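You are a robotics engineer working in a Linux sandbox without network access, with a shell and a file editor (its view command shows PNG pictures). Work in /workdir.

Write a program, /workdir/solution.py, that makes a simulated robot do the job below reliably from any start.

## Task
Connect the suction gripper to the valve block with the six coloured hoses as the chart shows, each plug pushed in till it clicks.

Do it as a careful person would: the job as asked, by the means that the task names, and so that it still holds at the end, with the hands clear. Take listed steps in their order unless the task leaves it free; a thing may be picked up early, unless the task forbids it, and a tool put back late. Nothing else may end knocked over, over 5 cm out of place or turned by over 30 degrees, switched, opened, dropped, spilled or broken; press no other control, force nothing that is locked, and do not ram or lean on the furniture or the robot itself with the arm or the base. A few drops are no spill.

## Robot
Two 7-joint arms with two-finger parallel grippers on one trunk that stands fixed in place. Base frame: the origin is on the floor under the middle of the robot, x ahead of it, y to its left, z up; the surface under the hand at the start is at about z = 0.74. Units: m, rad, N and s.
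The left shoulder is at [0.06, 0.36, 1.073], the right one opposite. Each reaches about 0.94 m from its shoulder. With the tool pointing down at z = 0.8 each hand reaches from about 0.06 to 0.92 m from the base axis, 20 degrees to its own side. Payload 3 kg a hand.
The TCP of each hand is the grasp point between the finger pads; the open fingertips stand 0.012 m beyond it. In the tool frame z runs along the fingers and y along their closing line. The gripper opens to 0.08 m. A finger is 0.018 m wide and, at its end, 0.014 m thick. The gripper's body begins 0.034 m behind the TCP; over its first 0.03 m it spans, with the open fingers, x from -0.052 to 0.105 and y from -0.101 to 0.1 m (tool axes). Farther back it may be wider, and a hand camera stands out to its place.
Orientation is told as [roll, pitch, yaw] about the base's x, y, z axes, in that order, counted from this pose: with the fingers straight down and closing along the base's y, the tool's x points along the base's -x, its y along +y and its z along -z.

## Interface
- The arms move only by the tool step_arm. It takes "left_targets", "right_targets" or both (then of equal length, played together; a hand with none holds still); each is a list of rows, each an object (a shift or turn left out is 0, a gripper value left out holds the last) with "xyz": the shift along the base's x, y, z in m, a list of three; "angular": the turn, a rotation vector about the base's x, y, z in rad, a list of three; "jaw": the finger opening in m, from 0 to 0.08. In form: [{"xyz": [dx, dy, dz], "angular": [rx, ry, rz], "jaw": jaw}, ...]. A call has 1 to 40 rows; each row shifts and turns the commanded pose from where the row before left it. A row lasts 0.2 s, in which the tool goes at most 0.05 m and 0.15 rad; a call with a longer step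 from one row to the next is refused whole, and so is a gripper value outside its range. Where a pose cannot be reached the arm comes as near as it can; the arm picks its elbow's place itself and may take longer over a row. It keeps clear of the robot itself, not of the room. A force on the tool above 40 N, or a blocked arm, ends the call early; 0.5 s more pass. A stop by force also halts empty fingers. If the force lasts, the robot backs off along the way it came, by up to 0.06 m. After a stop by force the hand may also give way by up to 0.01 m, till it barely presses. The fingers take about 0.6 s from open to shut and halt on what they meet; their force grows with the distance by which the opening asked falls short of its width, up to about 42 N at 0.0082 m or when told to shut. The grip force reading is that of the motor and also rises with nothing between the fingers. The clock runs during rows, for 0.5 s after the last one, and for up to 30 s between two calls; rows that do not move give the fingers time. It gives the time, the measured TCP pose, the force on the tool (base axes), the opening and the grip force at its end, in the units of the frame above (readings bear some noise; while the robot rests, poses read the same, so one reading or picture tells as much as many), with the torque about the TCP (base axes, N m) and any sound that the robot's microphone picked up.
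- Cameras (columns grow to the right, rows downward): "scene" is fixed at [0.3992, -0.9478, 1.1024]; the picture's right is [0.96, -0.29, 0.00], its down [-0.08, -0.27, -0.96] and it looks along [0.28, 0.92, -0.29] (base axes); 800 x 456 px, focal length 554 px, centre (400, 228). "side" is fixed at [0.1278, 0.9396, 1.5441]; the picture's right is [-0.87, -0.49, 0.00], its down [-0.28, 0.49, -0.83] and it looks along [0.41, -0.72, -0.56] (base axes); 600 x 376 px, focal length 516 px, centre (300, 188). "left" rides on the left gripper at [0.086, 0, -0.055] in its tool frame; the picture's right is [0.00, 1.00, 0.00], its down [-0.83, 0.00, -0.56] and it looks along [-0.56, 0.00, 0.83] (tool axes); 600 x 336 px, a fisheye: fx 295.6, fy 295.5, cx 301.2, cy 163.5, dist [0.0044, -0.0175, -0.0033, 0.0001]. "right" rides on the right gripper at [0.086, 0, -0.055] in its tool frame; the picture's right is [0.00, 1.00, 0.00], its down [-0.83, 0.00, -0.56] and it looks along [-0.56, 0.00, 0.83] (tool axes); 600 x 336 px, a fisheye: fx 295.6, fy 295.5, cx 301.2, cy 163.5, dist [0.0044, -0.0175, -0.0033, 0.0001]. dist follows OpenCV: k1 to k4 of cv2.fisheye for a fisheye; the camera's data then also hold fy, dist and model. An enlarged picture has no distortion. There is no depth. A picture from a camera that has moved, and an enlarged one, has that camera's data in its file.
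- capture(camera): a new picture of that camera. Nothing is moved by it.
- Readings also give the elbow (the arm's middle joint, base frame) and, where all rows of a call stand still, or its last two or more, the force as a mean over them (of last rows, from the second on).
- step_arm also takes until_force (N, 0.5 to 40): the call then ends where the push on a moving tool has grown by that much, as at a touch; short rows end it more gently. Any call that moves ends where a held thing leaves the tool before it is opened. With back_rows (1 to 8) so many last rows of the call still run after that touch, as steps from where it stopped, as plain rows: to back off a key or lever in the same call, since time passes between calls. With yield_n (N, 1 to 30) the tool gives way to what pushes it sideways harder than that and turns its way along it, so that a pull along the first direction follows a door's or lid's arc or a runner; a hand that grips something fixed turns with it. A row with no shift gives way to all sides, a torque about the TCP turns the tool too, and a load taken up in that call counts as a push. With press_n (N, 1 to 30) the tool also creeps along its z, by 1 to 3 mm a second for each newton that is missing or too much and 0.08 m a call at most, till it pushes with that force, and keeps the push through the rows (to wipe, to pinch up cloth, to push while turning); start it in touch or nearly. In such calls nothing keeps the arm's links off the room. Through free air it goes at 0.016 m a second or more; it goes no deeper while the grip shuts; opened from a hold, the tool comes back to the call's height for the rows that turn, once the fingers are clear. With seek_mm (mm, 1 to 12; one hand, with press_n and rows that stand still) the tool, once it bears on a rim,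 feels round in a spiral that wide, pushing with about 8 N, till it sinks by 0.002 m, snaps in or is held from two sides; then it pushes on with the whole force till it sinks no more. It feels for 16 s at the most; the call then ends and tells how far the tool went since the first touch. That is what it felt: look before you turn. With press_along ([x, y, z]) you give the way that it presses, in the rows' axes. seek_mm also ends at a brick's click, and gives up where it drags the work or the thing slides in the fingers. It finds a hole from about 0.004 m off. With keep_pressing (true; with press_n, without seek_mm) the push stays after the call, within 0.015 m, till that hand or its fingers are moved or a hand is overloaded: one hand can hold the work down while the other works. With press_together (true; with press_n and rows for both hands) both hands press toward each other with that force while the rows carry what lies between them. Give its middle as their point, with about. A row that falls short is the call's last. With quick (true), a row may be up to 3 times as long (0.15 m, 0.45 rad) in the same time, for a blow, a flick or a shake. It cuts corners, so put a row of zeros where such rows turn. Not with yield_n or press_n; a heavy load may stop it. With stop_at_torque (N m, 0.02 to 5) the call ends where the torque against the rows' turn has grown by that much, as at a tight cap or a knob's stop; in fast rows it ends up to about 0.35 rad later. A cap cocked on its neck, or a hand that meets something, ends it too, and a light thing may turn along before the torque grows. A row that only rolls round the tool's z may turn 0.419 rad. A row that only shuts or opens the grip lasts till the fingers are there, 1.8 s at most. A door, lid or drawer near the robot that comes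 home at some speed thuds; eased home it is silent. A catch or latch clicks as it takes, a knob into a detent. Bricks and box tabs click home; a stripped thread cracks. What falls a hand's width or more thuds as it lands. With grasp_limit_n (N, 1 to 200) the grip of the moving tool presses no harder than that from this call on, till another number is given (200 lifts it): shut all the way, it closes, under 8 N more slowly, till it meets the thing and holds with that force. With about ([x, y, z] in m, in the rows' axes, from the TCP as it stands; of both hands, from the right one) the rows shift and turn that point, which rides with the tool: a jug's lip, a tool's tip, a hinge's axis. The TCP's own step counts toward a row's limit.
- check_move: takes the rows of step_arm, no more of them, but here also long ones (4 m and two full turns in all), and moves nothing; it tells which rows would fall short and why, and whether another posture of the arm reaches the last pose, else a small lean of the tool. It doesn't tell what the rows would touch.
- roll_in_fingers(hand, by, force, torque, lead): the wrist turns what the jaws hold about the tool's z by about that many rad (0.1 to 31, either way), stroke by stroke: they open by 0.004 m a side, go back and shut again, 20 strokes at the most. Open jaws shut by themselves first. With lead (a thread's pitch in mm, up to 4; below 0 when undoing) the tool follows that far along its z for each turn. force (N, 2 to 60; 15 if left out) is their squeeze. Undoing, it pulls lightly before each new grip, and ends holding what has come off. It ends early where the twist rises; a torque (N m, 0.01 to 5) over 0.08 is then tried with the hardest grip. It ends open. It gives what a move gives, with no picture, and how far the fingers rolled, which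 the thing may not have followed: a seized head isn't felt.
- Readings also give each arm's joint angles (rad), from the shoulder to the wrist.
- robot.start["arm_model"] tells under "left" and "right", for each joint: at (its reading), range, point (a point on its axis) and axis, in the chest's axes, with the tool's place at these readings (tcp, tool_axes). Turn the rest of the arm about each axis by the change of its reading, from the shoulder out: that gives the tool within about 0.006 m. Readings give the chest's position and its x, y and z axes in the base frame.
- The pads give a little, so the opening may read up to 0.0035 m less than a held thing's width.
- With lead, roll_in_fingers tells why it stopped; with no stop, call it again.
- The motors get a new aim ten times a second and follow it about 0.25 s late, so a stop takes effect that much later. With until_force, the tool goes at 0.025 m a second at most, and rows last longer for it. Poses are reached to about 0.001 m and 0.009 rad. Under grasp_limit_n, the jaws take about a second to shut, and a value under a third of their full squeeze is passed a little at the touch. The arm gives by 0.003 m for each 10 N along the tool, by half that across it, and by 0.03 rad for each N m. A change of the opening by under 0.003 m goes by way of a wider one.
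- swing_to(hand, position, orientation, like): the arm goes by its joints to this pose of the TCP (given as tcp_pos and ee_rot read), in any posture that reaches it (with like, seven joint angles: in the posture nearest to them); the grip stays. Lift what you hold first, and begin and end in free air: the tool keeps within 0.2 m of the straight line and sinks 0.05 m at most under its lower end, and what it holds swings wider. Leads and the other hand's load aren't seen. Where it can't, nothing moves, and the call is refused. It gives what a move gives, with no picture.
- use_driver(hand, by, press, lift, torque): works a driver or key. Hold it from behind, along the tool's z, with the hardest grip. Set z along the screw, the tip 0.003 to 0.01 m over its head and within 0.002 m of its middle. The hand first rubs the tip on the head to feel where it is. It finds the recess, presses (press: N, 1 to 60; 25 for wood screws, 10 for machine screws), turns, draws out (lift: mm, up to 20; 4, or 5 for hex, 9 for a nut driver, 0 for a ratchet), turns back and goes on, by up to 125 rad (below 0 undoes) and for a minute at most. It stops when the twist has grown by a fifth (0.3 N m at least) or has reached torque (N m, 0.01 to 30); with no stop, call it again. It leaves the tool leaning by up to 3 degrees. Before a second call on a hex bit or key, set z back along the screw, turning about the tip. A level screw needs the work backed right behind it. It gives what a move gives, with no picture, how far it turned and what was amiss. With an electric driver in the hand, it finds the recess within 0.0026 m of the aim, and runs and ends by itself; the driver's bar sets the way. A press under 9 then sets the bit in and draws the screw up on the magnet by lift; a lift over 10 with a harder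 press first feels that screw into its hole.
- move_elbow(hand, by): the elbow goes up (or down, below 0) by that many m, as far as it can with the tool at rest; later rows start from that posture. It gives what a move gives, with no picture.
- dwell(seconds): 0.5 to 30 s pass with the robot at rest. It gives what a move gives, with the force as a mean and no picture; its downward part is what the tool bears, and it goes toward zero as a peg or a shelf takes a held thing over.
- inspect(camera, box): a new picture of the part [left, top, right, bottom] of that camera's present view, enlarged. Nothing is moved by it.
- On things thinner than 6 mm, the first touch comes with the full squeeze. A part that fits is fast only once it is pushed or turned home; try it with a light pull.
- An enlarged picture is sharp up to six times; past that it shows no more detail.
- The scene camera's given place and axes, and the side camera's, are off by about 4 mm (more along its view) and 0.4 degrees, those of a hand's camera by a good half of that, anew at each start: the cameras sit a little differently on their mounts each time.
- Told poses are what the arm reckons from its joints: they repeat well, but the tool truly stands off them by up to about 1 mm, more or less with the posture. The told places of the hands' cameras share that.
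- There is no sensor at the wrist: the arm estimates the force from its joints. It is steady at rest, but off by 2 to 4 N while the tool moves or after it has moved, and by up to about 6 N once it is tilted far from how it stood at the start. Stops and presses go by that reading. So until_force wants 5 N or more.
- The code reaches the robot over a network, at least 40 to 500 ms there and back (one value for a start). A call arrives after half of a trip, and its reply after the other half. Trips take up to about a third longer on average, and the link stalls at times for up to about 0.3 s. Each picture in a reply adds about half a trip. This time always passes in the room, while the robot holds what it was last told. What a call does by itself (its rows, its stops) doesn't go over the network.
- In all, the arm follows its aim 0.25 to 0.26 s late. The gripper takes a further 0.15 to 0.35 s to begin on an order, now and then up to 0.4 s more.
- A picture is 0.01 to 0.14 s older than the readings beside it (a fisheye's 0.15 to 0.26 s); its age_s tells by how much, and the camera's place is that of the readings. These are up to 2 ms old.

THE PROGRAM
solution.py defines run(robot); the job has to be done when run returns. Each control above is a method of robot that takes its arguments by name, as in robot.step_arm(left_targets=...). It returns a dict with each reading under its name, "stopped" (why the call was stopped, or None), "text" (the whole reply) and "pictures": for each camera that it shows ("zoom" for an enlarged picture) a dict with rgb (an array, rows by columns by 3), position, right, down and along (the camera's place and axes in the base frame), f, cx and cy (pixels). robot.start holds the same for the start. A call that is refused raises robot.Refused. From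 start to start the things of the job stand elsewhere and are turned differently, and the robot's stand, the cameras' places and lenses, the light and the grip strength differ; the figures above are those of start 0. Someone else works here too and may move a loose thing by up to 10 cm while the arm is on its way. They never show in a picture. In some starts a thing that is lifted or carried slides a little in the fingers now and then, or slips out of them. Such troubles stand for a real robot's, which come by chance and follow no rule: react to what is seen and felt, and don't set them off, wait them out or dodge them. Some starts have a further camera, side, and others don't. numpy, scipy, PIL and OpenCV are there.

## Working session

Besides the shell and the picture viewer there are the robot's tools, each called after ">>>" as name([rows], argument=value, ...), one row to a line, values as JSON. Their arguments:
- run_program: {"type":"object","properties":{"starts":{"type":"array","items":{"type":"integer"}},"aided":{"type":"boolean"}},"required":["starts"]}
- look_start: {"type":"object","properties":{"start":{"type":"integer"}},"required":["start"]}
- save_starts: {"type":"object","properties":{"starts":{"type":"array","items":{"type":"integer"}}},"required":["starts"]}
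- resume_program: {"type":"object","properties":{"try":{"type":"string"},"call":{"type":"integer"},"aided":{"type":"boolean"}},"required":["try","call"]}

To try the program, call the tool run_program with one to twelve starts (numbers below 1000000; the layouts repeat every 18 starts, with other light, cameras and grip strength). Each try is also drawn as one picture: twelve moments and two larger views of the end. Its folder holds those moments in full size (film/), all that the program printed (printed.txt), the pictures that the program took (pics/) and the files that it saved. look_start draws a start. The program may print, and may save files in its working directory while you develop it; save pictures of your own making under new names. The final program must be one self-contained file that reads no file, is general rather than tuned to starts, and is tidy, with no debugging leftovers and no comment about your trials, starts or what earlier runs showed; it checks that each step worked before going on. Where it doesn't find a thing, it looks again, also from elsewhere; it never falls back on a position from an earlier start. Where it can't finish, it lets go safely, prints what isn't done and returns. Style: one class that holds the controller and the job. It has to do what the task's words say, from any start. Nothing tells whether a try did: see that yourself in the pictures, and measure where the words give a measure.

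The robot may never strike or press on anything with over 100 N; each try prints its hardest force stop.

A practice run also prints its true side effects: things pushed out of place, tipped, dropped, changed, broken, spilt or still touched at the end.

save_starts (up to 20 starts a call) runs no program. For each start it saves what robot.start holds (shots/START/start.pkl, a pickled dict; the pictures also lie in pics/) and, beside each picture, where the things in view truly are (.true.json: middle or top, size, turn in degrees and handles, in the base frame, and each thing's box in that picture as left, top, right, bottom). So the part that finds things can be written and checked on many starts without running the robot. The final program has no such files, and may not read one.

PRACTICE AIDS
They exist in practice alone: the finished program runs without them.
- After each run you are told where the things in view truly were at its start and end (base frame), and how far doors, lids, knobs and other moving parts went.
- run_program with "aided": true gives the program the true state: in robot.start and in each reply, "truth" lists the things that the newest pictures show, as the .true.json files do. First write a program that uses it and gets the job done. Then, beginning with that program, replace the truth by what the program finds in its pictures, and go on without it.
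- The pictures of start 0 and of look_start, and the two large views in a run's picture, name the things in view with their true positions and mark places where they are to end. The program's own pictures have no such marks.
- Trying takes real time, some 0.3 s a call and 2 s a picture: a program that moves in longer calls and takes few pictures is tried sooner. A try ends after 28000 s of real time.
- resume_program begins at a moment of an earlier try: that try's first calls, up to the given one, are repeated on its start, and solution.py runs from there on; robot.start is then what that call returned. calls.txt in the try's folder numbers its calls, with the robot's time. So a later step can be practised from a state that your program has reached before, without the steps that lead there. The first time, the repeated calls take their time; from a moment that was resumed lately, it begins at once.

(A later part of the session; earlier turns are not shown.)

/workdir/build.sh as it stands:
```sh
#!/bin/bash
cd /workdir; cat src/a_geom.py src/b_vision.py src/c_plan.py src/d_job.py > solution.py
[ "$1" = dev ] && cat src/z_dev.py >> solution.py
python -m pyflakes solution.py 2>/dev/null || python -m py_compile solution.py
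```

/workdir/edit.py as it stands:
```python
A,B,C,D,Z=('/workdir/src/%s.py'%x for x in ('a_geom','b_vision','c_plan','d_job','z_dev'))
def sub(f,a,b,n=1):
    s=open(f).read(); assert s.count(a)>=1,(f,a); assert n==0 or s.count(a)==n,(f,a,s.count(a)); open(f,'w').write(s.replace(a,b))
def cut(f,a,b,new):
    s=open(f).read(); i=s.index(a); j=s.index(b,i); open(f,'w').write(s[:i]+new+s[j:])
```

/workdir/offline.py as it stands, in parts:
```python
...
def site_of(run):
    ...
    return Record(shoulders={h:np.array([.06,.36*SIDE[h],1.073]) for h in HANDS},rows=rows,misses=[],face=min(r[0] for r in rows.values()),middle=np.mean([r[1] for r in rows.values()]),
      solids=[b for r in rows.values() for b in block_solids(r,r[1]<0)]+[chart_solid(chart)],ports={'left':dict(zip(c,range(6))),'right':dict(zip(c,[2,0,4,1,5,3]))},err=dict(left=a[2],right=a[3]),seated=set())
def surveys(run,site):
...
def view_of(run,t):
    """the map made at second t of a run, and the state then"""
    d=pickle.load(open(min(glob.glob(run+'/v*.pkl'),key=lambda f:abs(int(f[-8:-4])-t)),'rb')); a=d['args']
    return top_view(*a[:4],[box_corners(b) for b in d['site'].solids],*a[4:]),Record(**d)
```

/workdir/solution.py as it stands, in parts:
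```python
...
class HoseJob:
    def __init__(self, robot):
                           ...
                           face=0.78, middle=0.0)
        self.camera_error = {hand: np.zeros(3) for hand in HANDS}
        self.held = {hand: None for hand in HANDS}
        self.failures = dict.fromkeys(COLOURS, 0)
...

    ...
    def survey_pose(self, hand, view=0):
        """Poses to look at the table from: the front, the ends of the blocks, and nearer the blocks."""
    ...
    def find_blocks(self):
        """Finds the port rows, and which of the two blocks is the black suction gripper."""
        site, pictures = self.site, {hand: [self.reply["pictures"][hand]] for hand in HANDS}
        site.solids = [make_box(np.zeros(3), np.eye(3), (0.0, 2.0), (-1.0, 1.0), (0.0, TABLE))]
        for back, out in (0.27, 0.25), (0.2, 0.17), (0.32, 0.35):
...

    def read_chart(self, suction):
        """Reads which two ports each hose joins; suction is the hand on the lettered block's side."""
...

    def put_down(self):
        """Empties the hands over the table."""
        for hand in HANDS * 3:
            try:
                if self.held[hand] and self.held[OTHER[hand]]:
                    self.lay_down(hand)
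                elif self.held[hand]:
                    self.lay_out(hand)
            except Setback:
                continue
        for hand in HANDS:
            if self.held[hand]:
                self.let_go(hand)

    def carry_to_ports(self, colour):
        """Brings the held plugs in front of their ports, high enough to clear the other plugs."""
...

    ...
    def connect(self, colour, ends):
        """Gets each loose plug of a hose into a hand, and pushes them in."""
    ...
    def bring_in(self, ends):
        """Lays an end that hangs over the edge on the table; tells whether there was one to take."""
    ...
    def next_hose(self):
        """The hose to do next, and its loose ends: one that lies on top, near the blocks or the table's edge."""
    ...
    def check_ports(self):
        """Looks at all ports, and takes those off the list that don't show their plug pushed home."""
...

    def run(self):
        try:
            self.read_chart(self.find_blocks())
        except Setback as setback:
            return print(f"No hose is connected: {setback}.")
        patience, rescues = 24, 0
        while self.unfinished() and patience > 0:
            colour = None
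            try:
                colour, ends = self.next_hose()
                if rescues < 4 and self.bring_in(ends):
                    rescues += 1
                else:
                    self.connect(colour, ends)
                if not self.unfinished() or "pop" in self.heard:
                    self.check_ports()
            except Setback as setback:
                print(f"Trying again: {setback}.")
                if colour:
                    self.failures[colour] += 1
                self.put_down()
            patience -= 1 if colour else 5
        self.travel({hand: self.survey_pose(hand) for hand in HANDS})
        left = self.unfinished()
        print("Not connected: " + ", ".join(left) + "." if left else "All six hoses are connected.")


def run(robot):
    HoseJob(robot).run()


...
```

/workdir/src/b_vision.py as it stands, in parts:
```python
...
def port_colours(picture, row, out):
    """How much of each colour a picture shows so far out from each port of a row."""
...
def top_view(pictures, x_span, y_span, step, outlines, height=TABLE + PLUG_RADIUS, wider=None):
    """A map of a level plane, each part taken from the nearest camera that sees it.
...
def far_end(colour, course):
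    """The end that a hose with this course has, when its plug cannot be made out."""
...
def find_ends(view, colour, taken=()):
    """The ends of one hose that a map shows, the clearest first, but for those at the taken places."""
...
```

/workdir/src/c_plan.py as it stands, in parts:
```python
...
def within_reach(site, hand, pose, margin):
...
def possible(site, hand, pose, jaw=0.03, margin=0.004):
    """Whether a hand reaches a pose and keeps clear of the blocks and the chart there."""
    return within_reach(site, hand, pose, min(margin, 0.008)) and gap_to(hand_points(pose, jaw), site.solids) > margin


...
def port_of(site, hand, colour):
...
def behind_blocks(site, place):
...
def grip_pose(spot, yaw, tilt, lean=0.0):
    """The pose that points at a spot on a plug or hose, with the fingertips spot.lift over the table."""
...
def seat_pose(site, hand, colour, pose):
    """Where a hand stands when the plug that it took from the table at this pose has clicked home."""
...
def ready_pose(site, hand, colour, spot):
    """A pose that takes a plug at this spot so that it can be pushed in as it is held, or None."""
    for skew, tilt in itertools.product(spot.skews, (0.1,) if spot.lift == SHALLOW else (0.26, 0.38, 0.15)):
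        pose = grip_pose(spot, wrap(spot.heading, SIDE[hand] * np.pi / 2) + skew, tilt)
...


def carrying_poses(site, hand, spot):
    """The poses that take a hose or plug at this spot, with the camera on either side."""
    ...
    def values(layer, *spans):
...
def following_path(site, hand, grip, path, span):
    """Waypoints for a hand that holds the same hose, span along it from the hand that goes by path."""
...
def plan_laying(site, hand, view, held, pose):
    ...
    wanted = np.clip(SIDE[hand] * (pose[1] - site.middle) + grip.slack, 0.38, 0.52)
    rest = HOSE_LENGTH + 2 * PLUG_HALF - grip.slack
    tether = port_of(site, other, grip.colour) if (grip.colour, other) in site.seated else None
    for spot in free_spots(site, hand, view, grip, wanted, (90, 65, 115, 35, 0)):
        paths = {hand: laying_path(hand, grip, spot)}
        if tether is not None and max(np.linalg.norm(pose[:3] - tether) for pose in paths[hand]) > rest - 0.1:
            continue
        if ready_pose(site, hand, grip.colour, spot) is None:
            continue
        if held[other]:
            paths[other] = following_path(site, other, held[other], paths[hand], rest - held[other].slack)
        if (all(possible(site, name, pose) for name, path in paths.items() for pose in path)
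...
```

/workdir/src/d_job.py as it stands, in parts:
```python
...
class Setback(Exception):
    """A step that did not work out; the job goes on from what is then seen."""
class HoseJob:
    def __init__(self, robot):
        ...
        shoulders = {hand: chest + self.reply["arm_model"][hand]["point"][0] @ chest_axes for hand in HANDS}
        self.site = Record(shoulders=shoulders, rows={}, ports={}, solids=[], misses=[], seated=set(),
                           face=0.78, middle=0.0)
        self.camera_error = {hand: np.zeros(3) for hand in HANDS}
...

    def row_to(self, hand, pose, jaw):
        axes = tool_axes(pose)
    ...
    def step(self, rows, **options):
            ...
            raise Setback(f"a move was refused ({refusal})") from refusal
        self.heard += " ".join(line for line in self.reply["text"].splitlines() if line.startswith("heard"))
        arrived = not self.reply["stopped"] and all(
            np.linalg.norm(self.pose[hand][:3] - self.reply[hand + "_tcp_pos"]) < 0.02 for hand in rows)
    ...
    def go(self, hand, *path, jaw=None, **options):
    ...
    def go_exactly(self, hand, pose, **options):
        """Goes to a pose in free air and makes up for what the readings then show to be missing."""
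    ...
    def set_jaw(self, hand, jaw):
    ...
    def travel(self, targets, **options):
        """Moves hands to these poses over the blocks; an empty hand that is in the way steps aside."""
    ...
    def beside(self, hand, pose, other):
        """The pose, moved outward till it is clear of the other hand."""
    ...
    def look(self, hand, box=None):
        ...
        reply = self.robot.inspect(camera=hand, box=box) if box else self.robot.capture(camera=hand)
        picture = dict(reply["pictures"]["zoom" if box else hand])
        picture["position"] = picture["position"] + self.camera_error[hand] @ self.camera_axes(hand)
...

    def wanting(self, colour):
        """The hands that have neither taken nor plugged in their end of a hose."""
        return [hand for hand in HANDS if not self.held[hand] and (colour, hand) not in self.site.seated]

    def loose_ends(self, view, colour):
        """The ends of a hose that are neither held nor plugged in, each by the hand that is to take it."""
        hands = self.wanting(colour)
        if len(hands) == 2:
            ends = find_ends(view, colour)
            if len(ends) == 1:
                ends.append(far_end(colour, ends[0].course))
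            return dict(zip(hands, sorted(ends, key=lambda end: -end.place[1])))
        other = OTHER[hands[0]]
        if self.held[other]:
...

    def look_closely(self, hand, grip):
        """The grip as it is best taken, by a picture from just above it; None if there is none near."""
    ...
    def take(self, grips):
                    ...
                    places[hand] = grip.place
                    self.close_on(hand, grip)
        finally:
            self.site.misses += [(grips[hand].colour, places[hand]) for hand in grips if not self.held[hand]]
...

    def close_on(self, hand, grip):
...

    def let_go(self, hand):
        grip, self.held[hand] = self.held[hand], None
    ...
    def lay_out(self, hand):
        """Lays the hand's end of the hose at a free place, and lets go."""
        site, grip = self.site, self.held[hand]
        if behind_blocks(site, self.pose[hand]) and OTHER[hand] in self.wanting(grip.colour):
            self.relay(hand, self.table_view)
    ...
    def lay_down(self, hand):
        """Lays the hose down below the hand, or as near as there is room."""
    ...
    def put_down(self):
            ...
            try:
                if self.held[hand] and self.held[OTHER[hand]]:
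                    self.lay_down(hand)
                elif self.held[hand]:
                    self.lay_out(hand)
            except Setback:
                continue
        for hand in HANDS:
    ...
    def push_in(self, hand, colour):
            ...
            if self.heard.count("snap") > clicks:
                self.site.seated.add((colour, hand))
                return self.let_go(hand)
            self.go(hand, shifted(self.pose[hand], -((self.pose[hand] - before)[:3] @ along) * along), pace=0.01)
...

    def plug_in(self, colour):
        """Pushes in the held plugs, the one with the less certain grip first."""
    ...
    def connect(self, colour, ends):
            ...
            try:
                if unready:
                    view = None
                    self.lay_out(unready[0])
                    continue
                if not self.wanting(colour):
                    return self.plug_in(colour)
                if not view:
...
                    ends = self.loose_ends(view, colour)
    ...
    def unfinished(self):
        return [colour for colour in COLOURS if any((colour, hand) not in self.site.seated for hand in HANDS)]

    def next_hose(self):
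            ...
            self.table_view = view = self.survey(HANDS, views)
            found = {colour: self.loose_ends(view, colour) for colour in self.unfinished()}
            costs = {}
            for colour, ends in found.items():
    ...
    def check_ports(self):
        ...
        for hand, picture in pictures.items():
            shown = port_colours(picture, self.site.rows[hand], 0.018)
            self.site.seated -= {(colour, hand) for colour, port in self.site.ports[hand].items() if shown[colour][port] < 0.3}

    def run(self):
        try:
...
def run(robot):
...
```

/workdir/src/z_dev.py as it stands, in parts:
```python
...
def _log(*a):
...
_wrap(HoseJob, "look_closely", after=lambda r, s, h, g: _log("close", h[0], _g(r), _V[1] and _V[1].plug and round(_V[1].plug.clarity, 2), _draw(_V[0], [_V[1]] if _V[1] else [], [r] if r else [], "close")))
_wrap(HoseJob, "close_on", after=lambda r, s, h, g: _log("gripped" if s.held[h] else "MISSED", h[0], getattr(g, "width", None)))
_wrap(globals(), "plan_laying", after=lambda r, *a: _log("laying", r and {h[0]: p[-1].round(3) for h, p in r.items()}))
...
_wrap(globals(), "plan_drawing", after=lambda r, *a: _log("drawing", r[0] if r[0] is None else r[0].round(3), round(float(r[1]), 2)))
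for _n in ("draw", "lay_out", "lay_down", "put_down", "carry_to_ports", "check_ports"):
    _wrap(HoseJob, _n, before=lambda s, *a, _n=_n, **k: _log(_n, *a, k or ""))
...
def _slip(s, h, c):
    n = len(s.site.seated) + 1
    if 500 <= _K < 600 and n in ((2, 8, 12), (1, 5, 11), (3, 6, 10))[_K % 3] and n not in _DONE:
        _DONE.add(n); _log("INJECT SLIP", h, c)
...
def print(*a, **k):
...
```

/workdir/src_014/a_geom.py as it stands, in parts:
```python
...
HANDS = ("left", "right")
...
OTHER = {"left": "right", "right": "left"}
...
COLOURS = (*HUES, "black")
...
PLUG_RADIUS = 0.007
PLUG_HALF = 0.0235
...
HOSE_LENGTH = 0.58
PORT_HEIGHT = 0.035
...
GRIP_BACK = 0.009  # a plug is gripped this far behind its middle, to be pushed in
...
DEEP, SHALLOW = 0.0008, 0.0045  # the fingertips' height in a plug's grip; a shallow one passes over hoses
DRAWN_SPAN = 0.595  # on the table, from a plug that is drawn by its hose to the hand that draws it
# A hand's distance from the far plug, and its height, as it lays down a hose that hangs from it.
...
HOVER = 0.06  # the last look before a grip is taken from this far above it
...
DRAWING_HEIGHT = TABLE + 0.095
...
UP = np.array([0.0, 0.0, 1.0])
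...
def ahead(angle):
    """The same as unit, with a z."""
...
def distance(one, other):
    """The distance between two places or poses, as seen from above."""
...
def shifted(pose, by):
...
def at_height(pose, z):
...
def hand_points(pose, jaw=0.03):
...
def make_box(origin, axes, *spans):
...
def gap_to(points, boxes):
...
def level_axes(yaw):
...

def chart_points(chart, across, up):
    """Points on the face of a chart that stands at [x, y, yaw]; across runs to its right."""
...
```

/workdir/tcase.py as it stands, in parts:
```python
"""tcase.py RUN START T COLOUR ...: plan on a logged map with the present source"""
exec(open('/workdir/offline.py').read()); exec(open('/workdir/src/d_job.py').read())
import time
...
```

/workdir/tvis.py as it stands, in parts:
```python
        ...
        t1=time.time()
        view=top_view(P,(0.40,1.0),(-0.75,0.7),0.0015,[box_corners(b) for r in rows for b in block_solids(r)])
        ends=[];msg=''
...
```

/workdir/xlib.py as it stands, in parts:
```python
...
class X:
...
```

```bash
cd /workdir && python - <<'E'
exec(open('edit.py').read())
# geometry / plan
sub(A,'def chart_points(chart','''def plug_solid(port, yaw):
    """A plug that is in a port, with the space below it."""
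    return make_box(port, level_axes(yaw), (-0.034, 0.0), (-0.006, 0.006), (-PORT_HEIGHT, 0.001))


def chart_points(chart''')
sub(C,'''    """Whether a hand reaches a pose and keeps clear of the blocks and the chart there."""
    return within_reach(site, hand, pose, min(margin, 0.008)) and gap_to(hand_points(pose, jaw), site.solids) > margin
''','''    """Whether a hand reaches a pose and keeps clear of the blocks, their plugs and the chart there."""
    return (within_reach(site, hand, pose, min(margin, 0.008))
            and gap_to(hand_points(pose, jaw), [*site.solids, *site.seated.values()]) > margin)
''')
sub(C,'def carrying_poses(site','''def port_grip(site, hand, colour):
    """A grip for a plug that is in its port; its pose is the one that would hold it so on the table."""
    grip = Record(colour=colour, place=port_of(site, hand, colour)[:2], heading=site.rows[hand][2], jaw=0.024,
                  radius=PLUG_RADIUS, lift=DEEP, slack=GRIP_BACK, cost=0.0, ready=True)
    poses = [grip_pose(grip, grip.heading, tilt) for tilt in READY_TILTS]
    grip.pose = max(poses, key=lambda pose: possible(site, hand, seat_pose(site, hand, colour, pose), margin=0))
    return grip


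def carrying_poses(site''')
sub(C,'(0.1,) if spot.lift == SHALLOW else (0.26, 0.38, 0.15)','(0.1,) if spot.lift == SHALLOW else READY_TILTS')
sub(A,'DRAWN_SPAN =','READY_TILTS = (0.26, 0.38, 0.15)  # with these, the hand clears the block as it pushes a plug in\nDRAWN_SPAN =')
sub(C,'''    tether = port_of(site, other, grip.colour) if (grip.colour, other) in site.seated else None
''','')
sub(C,'''        if tether is not None and max(np.linalg.norm(pose[:3] - tether) for pose in paths[hand]) > rest - 0.1:
            continue
''','')
sub(C,'''    rest = HOSE_LENGTH + 2 * PLUG_HALF - grip.slack
''','')
sub(C,'''            paths[other] = following_path(site, other, held[other], paths[hand], rest - held[other].slack)''',
'''            span = HOSE_LENGTH + 2 * PLUG_HALF - grip.slack - held[other].slack
            paths[other] = following_path(site, other, held[other], paths[hand], span)''')
# job
sub(D,'misses=[], seated=set(),\n                           face','misses=[], seated={},\n                           face')
sub(D,'''        self.heard += " ".join(line for line in self.reply["text"].splitlines() if line.startswith("heard"))
''','''        self.listen(self.reply)
''')
sub(D,'''    def row_to(self''','''    def listen(self, reply):
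        self.heard += " ".join(line for line in reply["text"].splitlines() if line.startswith("heard"))

    def row_to(self''')
sub(D,'''        picture = dict(reply["pictures"]''','''        self.listen(reply)
        picture = dict(reply["pictures"]''')
cut(D,'    def loose_ends(self','    def look_closely','''    def loose_ends(self, view, colour):
        """The ends of a hose that is not plugged in, each by the empty hand that is to take it."""
        hands = self.wanting(colour)
        ends = find_ends(view, colour, [self.pose[hand] for hand in HANDS if self.held[hand]])[:len(hands)]
        if len(ends) == 1 and len(hands) == 2:
            ends.append(far_end(colour, ends[0].course))
        return dict(zip(hands, sorted(ends, key=lambda end: -end.place[1])))

''')
sub(D,'''    def wanting(self, colour):''','''    def plugged(self, colour):
        """The hands whose end of a hose is plugged in."""
        return [hand for hand in HANDS if (colour, hand) in self.site.seated]

    def wanting(self, colour):''')
sub(D,'if not self.held[hand] and (colour, hand) not in self.site.seated]','if not self.held[hand] and hand not in self.plugged(colour)]')
sub(D,'self.close_on(hand, grip)\n','self.close_on(hand, grip, grip.pose)\n')
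cut(D,'    def close_on(self','    def let_go','''    def close_on(self, hand, grip, pose):
        """Comes down round a plug or hose and shuts the fingers; backs off unless they hold just that."""
        self.go(hand, shifted(pose, UP * 0.04), jaw=grip.jaw)
        self.go_exactly(hand, shifted(pose, UP * 0.02), pace=0.02)
        self.go(hand, pose, pace=0.002, until_force=8)
        if self.reply[hand + "_tcp_pos"][2] < pose[2] + 0.003:
            self.set_jaw(hand, 0.0)
            grip.width = self.reply[hand + "_width"]
            if (0.01 if grip.ready else 0.001) < grip.width < 2 * grip.radius + 0.0003:
                grip.pose[2] += self.reply[hand + "_tcp_pos"][2] - pose[2]
                self.held[hand] = grip
                return
            self.set_jaw(hand, grip.jaw)
        self.go(hand, shifted(self.pose[hand], UP * HOVER))

''')
sub(Z,'lambda r, s, h, g: _log("gripped"','lambda r, s, h, g, p: _log("gripped"')
sub(D,'if behind_blocks(site, self.pose[hand]) and OTHER[hand] in self.wanting(grip.colour):','if behind_blocks(site, self.pose[hand]) and not self.held[OTHER[hand]]:')
sub(D,'''                if self.held[hand] and self.held[OTHER[hand]]:
                    self.lay_down(hand)
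                elif self.held[hand]:
                    self.lay_out(hand)
''','''                if self.held[hand]:
                    free = OTHER[hand] in self.wanting(self.held[hand].colour)
                    (self.lay_out if free else self.lay_down)(hand)
''')
sub(D,'''                self.site.seated.add((colour, hand))
''','''                self.site.seated[colour, hand] = plug_solid(port_of(self.site, hand, colour), seat[3])
''')
sub(D,'''    def plug_in(self''','''    def pull_out(self, hand, colour):
        """Takes a plug out of its port again and keeps hold of it, so that its hose can be drawn and laid."""
        del self.site.seated[colour, hand]
        grip, other = port_grip(self.site, hand, colour), OTHER[hand]
        seat = seat_pose(self.site, hand, colour, grip.pose)
        targets = {hand: shifted(seat, UP * HOVER)}
        if self.held[other]:
            targets[other] = self.beside(other, self.pose[other], seat)
        self.travel(targets, jaws={hand: grip.jaw})
        self.close_on(hand, grip, seat)
        if self.held[hand]:
            self.go(hand, shifted(seat, -0.03 * ahead(seat[3])), pace=0.002, until_force=20)
            if distance(self.pose[hand], seat) < 0.02:
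                self.let_go(hand)
                raise Setback(f"the {colour} plug does not come out")
            self.go(hand, at_height(self.pose[hand], DRAWING_HEIGHT), pace=0.02)

    def plug_in(self''')
sub(D,'''            try:
                if unready:
                    view = None
                    self.lay_out(unready[0])
                    continue
                if not self.wanting(colour):
                    return self.plug_in(colour)
''','''            try:
                if not unready and not self.wanting(colour):
                    return self.plug_in(colour)
                if self.plugged(colour):
                    view = None
                    self.pull_out(*self.plugged(colour), colour)
                    continue
                if unready:
                    view = None
                    self.lay_out(unready[0])
                    continue
''')
sub(D,'if any((colour, hand) not in self.site.seated for hand in HANDS)]','if len(self.plugged(colour)) < 2]')
sub(D,'''            found = {colour: self.loose_ends(view, colour) for colour in self.unfinished()}
''','''            for colour in filter(self.plugged, self.unfinished()):
                return colour, {}
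            found = {colour: self.loose_ends(view, colour) for colour in self.unfinished()}
''')
cut(D,'            shown = port_colours(picture','    def run(self','''            shown = port_colours(picture, self.site.rows[hand], 0.01)
            for colour, port in self.site.ports[hand].items():
                if shown[colour][port] < 0.45:
                    self.site.seated.pop((colour, hand), None)

''')
sub(Z,'"carry_to_ports", "check_ports"):','"carry_to_ports", "check_ports", "pull_out"):')
sub(Z,'''    n = len(s.site.seated) + 1
''','''    n = len(s.site.seated) + 1
''')
sub(Z,'((2, 8, 12), (1, 5, 11), (3, 6, 10))[_K % 3]','((2, 8, 12), (4, 7, 10), (2, 6, 10))[_K % 3]')
E
sed -i 's/seated=set())/seated={})/' offline.py
sed -i 's/    view=top_view/    view=top_view/' offline.py
python - <<'E'
import re
s=open('/workdir/offline.py').read()
s=s.replace("    return top_view(*a[:4]","    if isinstance(d['site'].seated,set): d['site'].seated={(c,h):plug_solid(port_of(d['site'],h,c),d['site'].rows[h][2]) for c,h in d['site'].seated}\n    return top_view(*a[:4]")
open('/workdir/offline.py','w').write(s)
E
./build.sh dev; sed -n '/def connect/,/def bring_in/p' src/d_job.py; grep -n "taken" src/*.py | head; python tcase.py 014 112 481 orange 014 122 551 orange 014 108 190 yellow; python - <<'E'
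exec(open('/workdir/offline.py').read()); exec(open('/workdir/src/d_job.py').read())
for r in ('014_start112','014_start109','012_start7'):
    f=sorted(glob.glob('runs/'+r+'/v*.pkl'))[-1]
    view,st=view_of('runs/'+r,int(f[-8:-4])); site=st.site
    site.seated={(c,h):plug_solid(port_of(site,h,c),site.rows[h][2]) for c in COLOURS for h in HANDS}
    out=[]
    for c in COLOURS:
        for h in HANDS:
            b=site.seated.pop((c,h)); g=port_grip(site,h,c); out.append((g.pose[4],possible(site,h,seat_pose(site,h,c,g.pose),margin=0),possible(site,h,seat_pose(site,h,c,grip_pose(Record(place=g.place,radius=.007,jaw=.026,lift=SHALLOW),0,.1)),margin=0))); site.seated[c,h]=b
    print(r,[(float(a),int(b),int(c)) for a,b,c in out])
E
```

```text
    def connect(self, colour, ends):
        """Gets each loose plug of a hose into a hand, and pushes them in."""
        view, draws, snags = self.table_view, 0, 0
        for _ in range(26):
            busy = {hand: self.pose[hand] for hand in HANDS if self.held[hand]}
            unready = [hand for hand in busy if not self.held[hand].ready]
            try:
                if not unready and not self.wanting(colour):
                    return self.plug_in(colour)
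                if self.plugged(colour):
                    view = None
                    self.pull_out(*self.plugged(colour), colour)
                    continue
                if unready:
                    view = None
                    self.lay_out(unready[0])
                    continue
                if not view:
                    view = self.survey(self.wanting(colour), views=(0, 2) if snags % 2 else (0,))
                    ends = self.loose_ends(view, colour)
                ends = {hand: end for hand, end in ends.items() if hand not in busy}
                grips = choose_grips(self.site, view, ends, busy)
                goal, cost = None, np.inf
                if busy:
                    (holder, pose), = busy.items()
                    goal, cost = plan_drawing(self.site, holder, view, ends.get(OTHER[holder]), pose)
                if draws < 4 + snags and cost < min((grip.cost for grip in grips.values()), default=np.inf):
                    view, draws = None, draws + 1
                    self.draw(holder, goal)
                elif not grips or not self.take(grips):
                    snags += 1
                    if busy and snags % 3 == 0:
                        self.relay(holder, view)
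                    view = None
            except Setback as setback:
                print(f"Trying again: {setback}.")
                view = None
            if snags > (10 if any(self.held.values()) else 4):
                break
        raise Setback(f"the plugs of the {colour} hose could not be got at")

    def bring_in(self, ends):
src/a_geom.py:3:The hand cameras find the ports, read the chart and map the hoses. Each hose is taken by its
src/a_geom.py:58:HOVER = 0.06  # the last look before a grip is taken from this far above it
src/b_vision.py:49:    """The picture with the colour of its bright ground, table or paper, taken as white."""
src/b_vision.py:268:    """A map of a level plane, each part taken from the nearest camera that sees it.
src/b_vision.py:405:def find_ends(view, colour, taken=()):
src/b_vision.py:406:    """The ends of one hose that a map shows, the clearest first, but for those at the taken places."""
src/b_vision.py:408:            if all(distance(plug.middle, place) > 0.06 for place in taken)]
src/c_plan.py:93:    A close map is taken at its word; a far one leaves more margin to the blocks, and less to other hoses.
src/c_plan.py:183:    taken = cv2.morphologyEx((others > 0.55).astype(np.uint8), cv2.MORPH_OPEN, np.ones((2, 2), np.uint8)) > 0
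src/c_plan.py:184:    room = ndimage.distance_transform_edt(~taken & view.seen) * view.step
-- 014 112 481 orange 
{'left': array([0.636, 0.064])} {'left': ('S', array([0.635, 0.054, 0.757, 1.506, 0.1  , 0.   ]), 0.3)}
 draw (array([ 0.648, -0.572,  0.835, -1.546,  0.26 ,  0.   ]), np.float64(2.6207500119209293))
 relay [[0.65, -0.65, 0.9, 0.06], [0.65, -0.65, 1.24, 0.4], [0.6, -0.55, 1.39, 0.55], [0.6, -0.03, 1.39, 0.55], [0.6, -0.04, 1.31, 0.47], [0.6, -0.17, 1.2, 0.36], [0.6, -0.33, 1.05, 0.21], [0.6, -0.47, 0.92, 0.08], [0.6, -0.56, 0.84, 0.0]]
 0.9 s
-- 014 122 551 orange 
{'left': array([0.66 , 0.307]), 'right': array([ 0.632, -0.31 ])} {'left': ('R', array([0.659, 0.296, 0.755, 1.541, 0.26 , 0.   ]), 0.0), 'right': ('S', array([ 0.632, -0.3  ,  0.757, -1.616,  0.1  ,  0.   ]), 0.3)}
 0.8 s
-- 014 108 190 yellow close
[('R', array([0.633, 0.41 , 0.755, 1.545, 0.26 , 0.   ]), 0.0), ('S', array([0.633, 0.411, 0.757, 1.545, 0.1  , 0.   ]), 0.3), ('d-0.01', array([0.634, 0.435, 0.753, 1.545, 0.   , 0.   ]), 1.73)]
014_start112 [(0.26, 1, 1), (0.26, 1, 1), (0.26, 1, 1), (0.26, 1, 1), (0.26, 1, 1), (0.26, 1, 1), (0.26, 1, 1), (0.26, 1, 1), (0.26, 1, 1), (0.26, 1, 1), (0.26, 1, 1), (0.26, 1, 1)]
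014_start109 [(0.26, 1, 1), (0.26, 1, 1), (0.26, 1, 1), (0.26, 1, 1), (0.26, 1, 1), (0.26, 1, 1), (0.26, 1, 1), (0.26, 1, 1), (0.26, 1, 1), (0.26, 1, 1), (0.26, 1, 1), (0.26, 1, 1)]
012_start7 [(0.26, 1, 1), (0.26, 1, 1), (0.26, 1, 1), (0.26, 1, 1), (0.26, 1, 1), (0.26, 1, 1), (0.26, 1, 1), (0.26, 1, 1), (0.26, 1, 1), (0.26, 1, 1), (0.26, 1, 1), (0.26, 1, 1)]
```

```bash
cd /workdir && python - <<'E'
exec(open('edit.py').read())
sub(D,'''        for _ in range(26):
            busy =''','''        for _ in range(26):
            if colour not in self.unfinished():
                return
            busy =''')
sub(D,'''        site, pictures = self.site, {hand: [self.reply["pictures"][hand]] for hand in HANDS}
''','''        site, pictures = self.site, {hand: [self.robot.start["pictures"][hand]] for hand in HANDS}
        self.camera_error = {hand: np.zeros(3) for hand in HANDS}
''')
sub(D,'''        self.camera_error = {hand: np.zeros(3) for hand in HANDS}
        self.held''','''        self.camera_error = {}
        self.held''')
cut(D,'    def put_down(self','    def carry_to_ports','''    def put_down(self):
        """Empties the hands over the table."""
        for hand in HANDS * 3:
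            with contextlib.suppress(Setback):
                if self.held[hand]:
                    free = OTHER[hand] in self.wanting(self.held[hand].colour)
                    (self.lay_out if free else self.lay_down)(hand)
        for hand in HANDS:
            with contextlib.suppress(Setback):
                if self.held[hand]:
                    self.let_go(hand)

''')
cut(D,'    def run(self):','def run(robot)','''    def run(self):
        patience, rescues = 24, 0
        while self.unfinished() and patience > 0:
            colour = None
            try:
                if not self.site.ports:
                    self.read_chart(self.find_blocks())
                colour, ends = self.next_hose()
                if rescues < 4 and self.bring_in(ends):
                    rescues += 1
                else:
                    self.connect(colour, ends)
                if not self.unfinished() or "pop" in self.heard:
                    self.check_ports()
            except Setback as setback:
                print(f"Trying again: {setback}.")
                if colour:
                    self.failures[colour] += 1
                self.put_down()
            patience -= 1 if colour else 5
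        with contextlib.suppress(Setback):
            self.travel({hand: self.survey_pose(hand) for hand in HANDS})
        left = self.unfinished()
        print("Not connected: " + ", ".join(left) + "." if left else "All six hoses are connected.")


''')
E
./build.sh dev; python -c "import ast;ast.parse(open('solution.py').read())"
```

```text
(no output)
```

>>> run_program(starts=[504,506,507,521,505,513,514,511])

```text
start 504: the program ran to its end; ended at 799 s after 341 calls; force stops 0; side effects: none; picture: runs/017_start504/film.png
truly, at the start (base frame, m): blue hose middle [0.671, -0.115, 0.743]; blue hose plug middle [0.652, 0.196, 0.747], turned -176.0 degrees; blue hose plug middle [0.692, -0.426, 0.747], turned -170.0 degrees; red hose middle [0.569, 0.025, 0.743]; red hose plug middle [0.572, 0.337, 0.747], turned 179.0 degrees; red hose plug middle [0.566, -0.286, 0.747], turned 179.0 degrees; yellow hose middle [0.693, -0.051, 0.743]; yellow hose plug middle [0.685, 0.26, 0.747], turned -179.0 degrees; yellow hose plug middle [0.72, -0.361, 0.747], turned -170.0 degrees; green hose middle [0.615, -0.156, 0.744]; green hose plug middle [0.602, 0.156, 0.747], turned -177.0 degrees; green hose plug middle [0.623, -0.467, 0.747], turned -178.0 degrees; black hose middle [0.735, -0.095, 0.743]; black hose plug middle [0.74, 0.217, 0.747], turned 179.0 degrees; black hose plug middle [0.73, -0.406, 0.747], turned 179.0 degrees; orange hose middle [0.631, 0.024, 0.743]
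truly, at the end (base frame, m): blue hose middle [0.672, 0.009, 0.753]; blue hose plug middle [0.764, 0.249, 0.776], turned 91.0 degrees; blue hose plug middle [0.764, -0.236, 0.776], turned -90.0 degrees; red hose middle [0.628, 0.026, 0.757]; red hose plug middle [0.764, 0.212, 0.776], turned 90.0 degrees; red hose plug middle [0.764, -0.16, 0.776], turned -90.0 degrees; yellow hose middle [0.668, -0.069, 0.754]; yellow hose plug middle [0.764, 0.173, 0.776], turned 92.0 degrees; yellow hose plug middle [0.763, -0.312, 0.776], turned -91.0 degrees; green hose middle [0.622, -0.033, 0.754]; green hose plug middle [0.764, 0.136, 0.776], turned 90.0 degrees; green hose plug middle [0.764, -0.198, 0.776], turned -91.0 degrees; black hose middle [0.65, -0.125, 0.754]; black hose plug middle [0.764, 0.097, 0.776], turned 91.0 degrees; black hose plug middle [0.764, -0.35, 0.776], turned -91.0 degrees; orange hose middle [0.622, -0.105, 0.755]
All six hoses are connected.
clock 798.5 wall 1576

start 506: the program ran to its end; ended at 930 s after 426 calls; force stops 0; side effects: none; picture: runs/017_start506/film.png
truly, at the start (base frame, m): blue hose middle [0.667, -0.11, 0.745]; blue hose plug middle [0.657, 0.202, 0.747], turned -176.0 degrees; blue hose plug middle [0.669, -0.421, 0.747], turned 180.0 degrees; red hose middle [0.567, 0.019, 0.743]; red hose plug middle [0.574, 0.331, 0.747], turned 175.0 degrees; red hose plug middle [0.563, -0.292, 0.747], turned 179.0 degrees; yellow hose middle [0.723, 0.08, 0.743]; yellow hose plug middle [0.741, 0.391, 0.747], turned 176.0 degrees; yellow hose plug middle [0.691, -0.229, 0.747], turned 176.0 degrees; green hose middle [0.601, -0.056, 0.746]; green hose plug middle [0.675, 0.243, 0.749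], turned 158.0 degrees; green hose plug middle [0.582, -0.365, 0.747], turned -180.0 degrees; black hose middle [0.752, -0.117, 0.744]; black hose plug middle [0.682, 0.183, 0.747], turned -156.0 degrees; black hose plug middle [0.763, -0.426, 0.747], turned -177.0 degrees; orange hose middle [0.702, 0.081, 0.746]
truly, at the end (base frame, m): blue hose middle [0.667, 0.003, 0.762]; blue hose plug middle [0.764, 0.25, 0.776], turned -89.0 degrees; blue hose plug middle [0.764, -0.236, 0.776], turned 89.0 degrees; red hose middle [0.628, 0.025, 0.757]; red hose plug middle [0.764, 0.212, 0.776], turned 90.0 degrees; red hose plug middle [0.764, -0.16, 0.776], turned -90.0 degrees; yellow hose middle [0.666, -0.074, 0.755]; yellow hose plug middle [0.764, 0.173, 0.776], turned 92.0 degrees; yellow hose plug middle [0.764, -0.312, 0.776], turned -91.0 degrees; green hose middle [0.621, -0.031, 0.758]; green hose plug middle [0.764, 0.136, 0.776], turned -90.0 degrees; green hose plug middle [0.764, -0.198, 0.776], turned 90.0 degrees; black hose middle [0.652, -0.125, 0.754]; black hose plug middle [0.764, 0.098, 0.776], turned 91.0 degrees; black hose plug middle [0.763, -0.35, 0.776], turned -90.0 degrees; orange hose middle [0.634, -0.084, 0.754]
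All six hoses are connected.
clock 930.1 wall 2085

start 507: the program ran to its end; ended at 774 s after 356 calls; force stops 0; side effects: none; picture: runs/017_start507/film.png
truly, at the start (base frame, m): blue hose middle [0.697, -0.139, 0.744]; blue hose plug middle [0.721, 0.162, 0.747], turned 157.0 degrees; blue hose plug middle [0.718, -0.448, 0.747], turned 178.0 degrees; red hose middle [0.542, 0.088, 0.743]; red hose plug middle [0.55, 0.399, 0.747], turned 179.0 degrees; red hose plug middle [0.525, -0.223, 0.747], turned 173.0 degrees; yellow hose middle [0.722, 0.074, 0.745]; yellow hose plug middle [0.738, 0.384, 0.747], turned -178.0 degrees; yellow hose plug middle [0.641, -0.22, 0.747], turned 150.0 degrees; green hose middle [0.566, 0.001, 0.743]; green hose plug middle [0.592, 0.311, 0.747], turned 175.0 degrees; green hose plug middle [0.538, -0.309, 0.747], turned 172.0 degrees; black hose middle [0.666, -0.07, 0.743]; black hose plug middle [0.662, 0.241, 0.747], turned 179.0 degrees; black hose plug middle [0.676, -0.382, 0.747], turned -179.0 degrees; orange hose middle [0.662, -0.01, 0.748]
truly, at the end (base frame, m): blue hose middle [0.67, 0.004, 0.759]; blue hose plug middle [0.764, 0.249, 0.776], turned 91.0 degrees; blue hose plug middle [0.764, -0.236, 0.776], turned -91.0 degrees; red hose middle [0.628, 0.025, 0.757]; red hose plug middle [0.764, 0.211, 0.776], turned 91.0 degrees; red hose plug middle [0.764, -0.16, 0.776], turned -90.0 degrees; yellow hose middle [0.667, -0.07, 0.757]; yellow hose plug middle [0.764, 0.173, 0.776], turned 91.0 degrees; yellow hose plug middle [0.764, -0.312, 0.776], turned -92.0 degrees; green hose middle [0.621, -0.035, 0.757]; green hose plug middle [0.764, 0.135, 0.776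], turned 91.0 degrees; green hose plug middle [0.764, -0.198, 0.776], turned -90.0 degrees; black hose middle [0.662, -0.12, 0.76]; black hose plug middle [0.764, 0.097, 0.776], turned 91.0 degrees; black hose plug middle [0.764, -0.35, 0.776], turned -90.0 degrees; orange hose middle [0.624, -0.122, 0.754]
All six hoses are connected.
clock 774.0 wall 1602

start 521: the program ran to its end; ended at 776 s after 362 calls; force stops 0; side effects: none; picture: runs/017_start521/film.png
truly, at the start (base frame, m): blue hose middle [0.726, -0.157, 0.746]; blue hose plug middle [0.539, 0.044, 0.747], turned -104.0 degrees; blue hose plug middle [0.771, -0.45, 0.747], turned -178.0 degrees; red hose middle [0.61, 0.049, 0.744]; red hose plug middle [0.67, 0.353, 0.747], turned 176.0 degrees; red hose plug middle [0.559, -0.256, 0.747], turned 179.0 degrees; yellow hose middle [0.718, 0.087, 0.745]; yellow hose plug middle [0.76, 0.396, 0.747], turned -5.0 degrees; yellow hose plug middle [0.669, -0.22, 0.747], turned -8.0 degrees; green hose middle [0.59, -0.062, 0.743]; green hose plug middle [0.575, 0.246, 0.747], turned 175.0 degrees; green hose plug middle [0.578, -0.364, 0.747], turned 158.0 degrees; black hose middle [0.726, -0.014, 0.743]; black hose plug middle [0.72, 0.295, 0.747], turned 176.0 degrees; black hose plug middle [0.74, -0.323, 0.747], turned 175.0 degrees; orange hose middle [0.627, -0.009, 0.745]
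truly, at the end (base frame, m): blue hose middle [0.669, 0.002, 0.756]; blue hose plug middle [0.764, 0.249, 0.776], turned 91.0 degrees; blue hose plug middle [0.764, -0.236, 0.776], turned -90.0 degrees; red hose middle [0.629, 0.027, 0.756]; red hose plug middle [0.764, 0.212, 0.775], turned 90.0 degrees; red hose plug middle [0.764, -0.16, 0.776], turned -90.0 degrees; yellow hose middle [0.666, -0.07, 0.757]; yellow hose plug middle [0.764, 0.173, 0.776], turned -89.0 degrees; yellow hose plug middle [0.763, -0.312, 0.776], turned 89.0 degrees; green hose middle [0.62, -0.032, 0.758]; green hose plug middle [0.764, 0.135, 0.776], turned 91.0 degrees; green hose plug middle [0.764, -0.198, 0.775], turned -89.0 degrees; black hose middle [0.663, -0.115, 0.757]; black hose plug middle [0.764, 0.098, 0.776], turned 90.0 degrees; black hose plug middle [0.764, -0.35, 0.776], turned -90.0 degrees; orange hose middle [0.621, -0.105, 0.755]
All six hoses are connected.
clock 775.6 wall 1545

start 505: the program ran to its end; ended at 1266 s after 501 calls; force stops 0; side effects: none; picture: runs/017_start505/film.png
truly, at the start (base frame, m): blue hose middle [0.691, -0.191, 0.744]; blue hose plug middle [0.759, 0.11, 0.747], turned 163.0 degrees; blue hose plug middle [0.677, -0.5, 0.747], turned -179.0 degrees; red hose middle [0.551, -0.177, 0.743]; red hose plug middle [0.539, 0.134, 0.747], turned -178.0 degrees; red hose plug middle [0.563, -0.489, 0.747], turned -178.0 degrees; yellow hose middle [0.738, -0.074, 0.743]; yellow hose plug middle [0.695, 0.23, 0.747], turned -179.0 degrees; yellow hose plug middle [0.744, -0.376, 0.747], turned 165.0 degrees; green hose middle [0.606, -0.209, 0.743]; green hose plug middle [0.591, 0.102, 0.747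], turned -177.0 degrees; green hose plug middle [0.621, -0.52, 0.747], turned -177.0 degrees; black hose middle [0.715, -0.224, 0.744]; black hose plug middle [0.763, 0.078, 0.747], turned 158.0 degrees; black hose plug middle [0.71, -0.534, 0.747], turned 178.0 degrees; orange hose middle [0.645, -0.034, 0.743]
truly, at the end (base frame, m): blue hose middle [0.669, -0.09, 0.756]; blue hose plug middle [0.764, 0.15, 0.776], turned 91.0 degrees; blue hose plug middle [0.764, -0.336, 0.776], turned -91.0 degrees; red hose middle [0.628, -0.075, 0.756]; red hose plug middle [0.764, 0.112, 0.776], turned 90.0 degrees; red hose plug middle [0.764, -0.26, 0.776], turned -90.0 degrees; yellow hose middle [0.669, -0.169, 0.758]; yellow hose plug middle [0.764, 0.074, 0.776], turned 91.0 degrees; yellow hose plug middle [0.764, -0.412, 0.776], turned -91.0 degrees; green hose middle [0.622, -0.129, 0.756]; green hose plug middle [0.764, 0.036, 0.776], turned 90.0 degrees; green hose plug middle [0.764, -0.298, 0.776], turned -90.0 degrees; black hose middle [0.664, -0.223, 0.753]; black hose plug middle [0.764, -0.002, 0.776], turned 91.0 degrees; black hose plug middle [0.764, -0.45, 0.776], turned -90.0 degrees; orange hose middle [0.624, -0.201, 0.754]
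All six hoses are connected.
clock 1265.7 wall 2415

start 513: the program ran to its end; ended at 790 s after 366 calls; force stops 0; side effects: none; picture: runs/017_start513/film.png
truly, at the start (base frame, m): blue hose middle [0.646, -0.125, 0.743]; blue hose plug middle [0.646, 0.187, 0.747], turned -180.0 degrees; blue hose plug middle [0.646, -0.436, 0.747], turned -180.0 degrees; red hose middle [0.544, -0.065, 0.743]; red hose plug middle [0.547, 0.246, 0.747], turned 179.0 degrees; red hose plug middle [0.54, -0.377, 0.747], turned 179.0 degrees; yellow hose middle [0.683, 0.095, 0.743]; yellow hose plug middle [0.673, 0.406, 0.747], turned -178.0 degrees; yellow hose plug middle [0.692, -0.216, 0.747], turned -178.0 degrees; green hose middle [0.586, -0.123, 0.743]; green hose plug middle [0.585, 0.189, 0.747], turned -180.0 degrees; green hose plug middle [0.587, -0.434, 0.747], turned -180.0 degrees; black hose middle [0.864, -0.112, 0.743]; black hose plug middle [0.881, 0.199, 0.747], turned 177.0 degrees; black hose plug middle [0.847, -0.423, 0.747], turned 177.0 degrees; orange hose middle [0.632, -0.03, 0.743]
truly, at the end (base frame, m): blue hose middle [0.668, 0.01, 0.758]; blue hose plug middle [0.764, 0.249, 0.776], turned 91.0 degrees; blue hose plug middle [0.764, -0.236, 0.776], turned -91.0 degrees; red hose middle [0.629, 0.028, 0.756]; red hose plug middle [0.764, 0.212, 0.775], turned 89.0 degrees; red hose plug middle [0.764, -0.16, 0.776], turned -91.0 degrees; yellow hose middle [0.669, -0.068, 0.754]; yellow hose plug middle [0.764, 0.173, 0.776], turned 91.0 degrees; yellow hose plug middle [0.763, -0.312, 0.775], turned -91.0 degrees; green hose middle [0.621, -0.033, 0.755]; green hose plug middle [0.764, 0.136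, 0.776], turned 90.0 degrees; green hose plug middle [0.764, -0.198, 0.776], turned -90.0 degrees; black hose middle [0.651, -0.127, 0.755]; black hose plug middle [0.764, 0.097, 0.776], turned -87.0 degrees; black hose plug middle [0.764, -0.35, 0.776], turned 87.0 degrees; orange hose middle [0.625, -0.092, 0.755]
All six hoses are connected.
clock 790.5 wall 1646

start 514: the program ran to its end; ended at 878 s after 368 calls; force stops 0; side effects: none; picture: runs/017_start514/film.png
truly, at the start (base frame, m): blue hose middle [0.752, 0.008, 0.743]; blue hose plug middle [0.758, 0.32, 0.747], turned 179.0 degrees; blue hose plug middle [0.747, -0.303, 0.747], turned 179.0 degrees; red hose middle [0.607, 0.069, 0.744]; red hose plug middle [0.645, 0.377, 0.747], turned 172.0 degrees; red hose plug middle [0.548, -0.236, 0.747], turned 166.0 degrees; yellow hose middle [0.688, 0.01, 0.743]; yellow hose plug middle [0.698, 0.322, 0.747], turned 178.0 degrees; yellow hose plug middle [0.679, -0.301, 0.747], turned 178.0 degrees; green hose middle [0.577, -0.048, 0.743]; green hose plug middle [0.588, 0.249, 0.747], turned 157.0 degrees; green hose plug middle [0.578, -0.349, 0.747], turned 163.0 degrees; black hose middle [0.708, -0.121, 0.743]; black hose plug middle [0.717, 0.191, 0.747], turned 178.0 degrees; black hose plug middle [0.699, -0.432, 0.747], turned 178.0 degrees; orange hose middle [0.643, -0.025, 0.743]
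truly, at the end (base frame, m): blue hose middle [0.67, 0.007, 0.754]; blue hose plug middle [0.764, 0.25, 0.776], turned 91.0 degrees; blue hose plug middle [0.764, -0.236, 0.776], turned -91.0 degrees; red hose middle [0.631, 0.024, 0.754]; red hose plug middle [0.764, 0.212, 0.776], turned 90.0 degrees; red hose plug middle [0.764, -0.16, 0.776], turned -89.0 degrees; yellow hose middle [0.669, -0.068, 0.755]; yellow hose plug middle [0.764, 0.174, 0.776], turned 91.0 degrees; yellow hose plug middle [0.764, -0.312, 0.776], turned -91.0 degrees; green hose middle [0.621, -0.031, 0.757]; green hose plug middle [0.764, 0.136, 0.776], turned 90.0 degrees; green hose plug middle [0.764, -0.198, 0.776], turned -90.0 degrees; black hose middle [0.651, -0.127, 0.754]; black hose plug middle [0.764, 0.098, 0.776], turned 91.0 degrees; black hose plug middle [0.764, -0.35, 0.776], turned -90.0 degrees; orange hose middle [0.623, -0.102, 0.755]
All six hoses are connected.
clock 878.2 wall 1685

start 511: the program ran to its end; ended at 1013 s after 398 calls; force stops 0; side effects: none; picture: runs/017_start511/film.png
truly, at the start (base frame, m): blue hose middle [0.699, -0.066, 0.744]; blue hose plug middle [0.705, 0.245, 0.747], turned -177.0 degrees; blue hose plug middle [0.682, -0.375, 0.747], turned -175.0 degrees; red hose middle [0.598, 0.072, 0.743]; red hose plug middle [0.587, 0.384, 0.747], turned -178.0 degrees; red hose plug middle [0.609, -0.239, 0.747], turned -179.0 degrees; yellow hose middle [0.777, 0.066, 0.743]; yellow hose plug middle [0.755, 0.377, 0.747], turned -176.0 degrees; yellow hose plug middle [0.798, -0.244, 0.747], turned -176.0 degrees; green hose middle [0.686, -0.081, 0.743]; green hose plug middle [0.648, 0.227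, 0.747], turned -174.0 degrees; green hose plug middle [0.721, -0.39, 0.747], turned -174.0 degrees; black hose middle [0.802, -0.05, 0.743]; black hose plug middle [0.786, 0.261, 0.747], turned -177.0 degrees; black hose plug middle [0.818, -0.361, 0.747], turned -177.0 degrees; orange hose middle [0.669, 0.076, 0.744]
truly, at the end (base frame, m): blue hose middle [0.717, 0.06, 0.756]; blue hose plug middle [0.814, 0.299, 0.776], turned 91.0 degrees; blue hose plug middle [0.814, -0.186, 0.776], turned -91.0 degrees; red hose middle [0.678, 0.076, 0.757]; red hose plug middle [0.814, 0.262, 0.776], turned 90.0 degrees; red hose plug middle [0.814, -0.11, 0.775], turned -90.0 degrees; yellow hose middle [0.72, -0.017, 0.754]; yellow hose plug middle [0.814, 0.223, 0.776], turned 91.0 degrees; yellow hose plug middle [0.814, -0.262, 0.776], turned -91.0 degrees; green hose middle [0.672, 0.023, 0.754]; green hose plug middle [0.814, 0.186, 0.776], turned 90.0 degrees; green hose plug middle [0.814, -0.148, 0.776], turned -91.0 degrees; black hose middle [0.701, -0.078, 0.753]; black hose plug middle [0.814, 0.147, 0.776], turned 91.0 degrees; black hose plug middle [0.814, -0.3, 0.776], turned -90.0 degrees; orange hose middle [0.672, -0.06, 0.755]
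All six hoses are connected.
clock 1013.0 wall 2160
```

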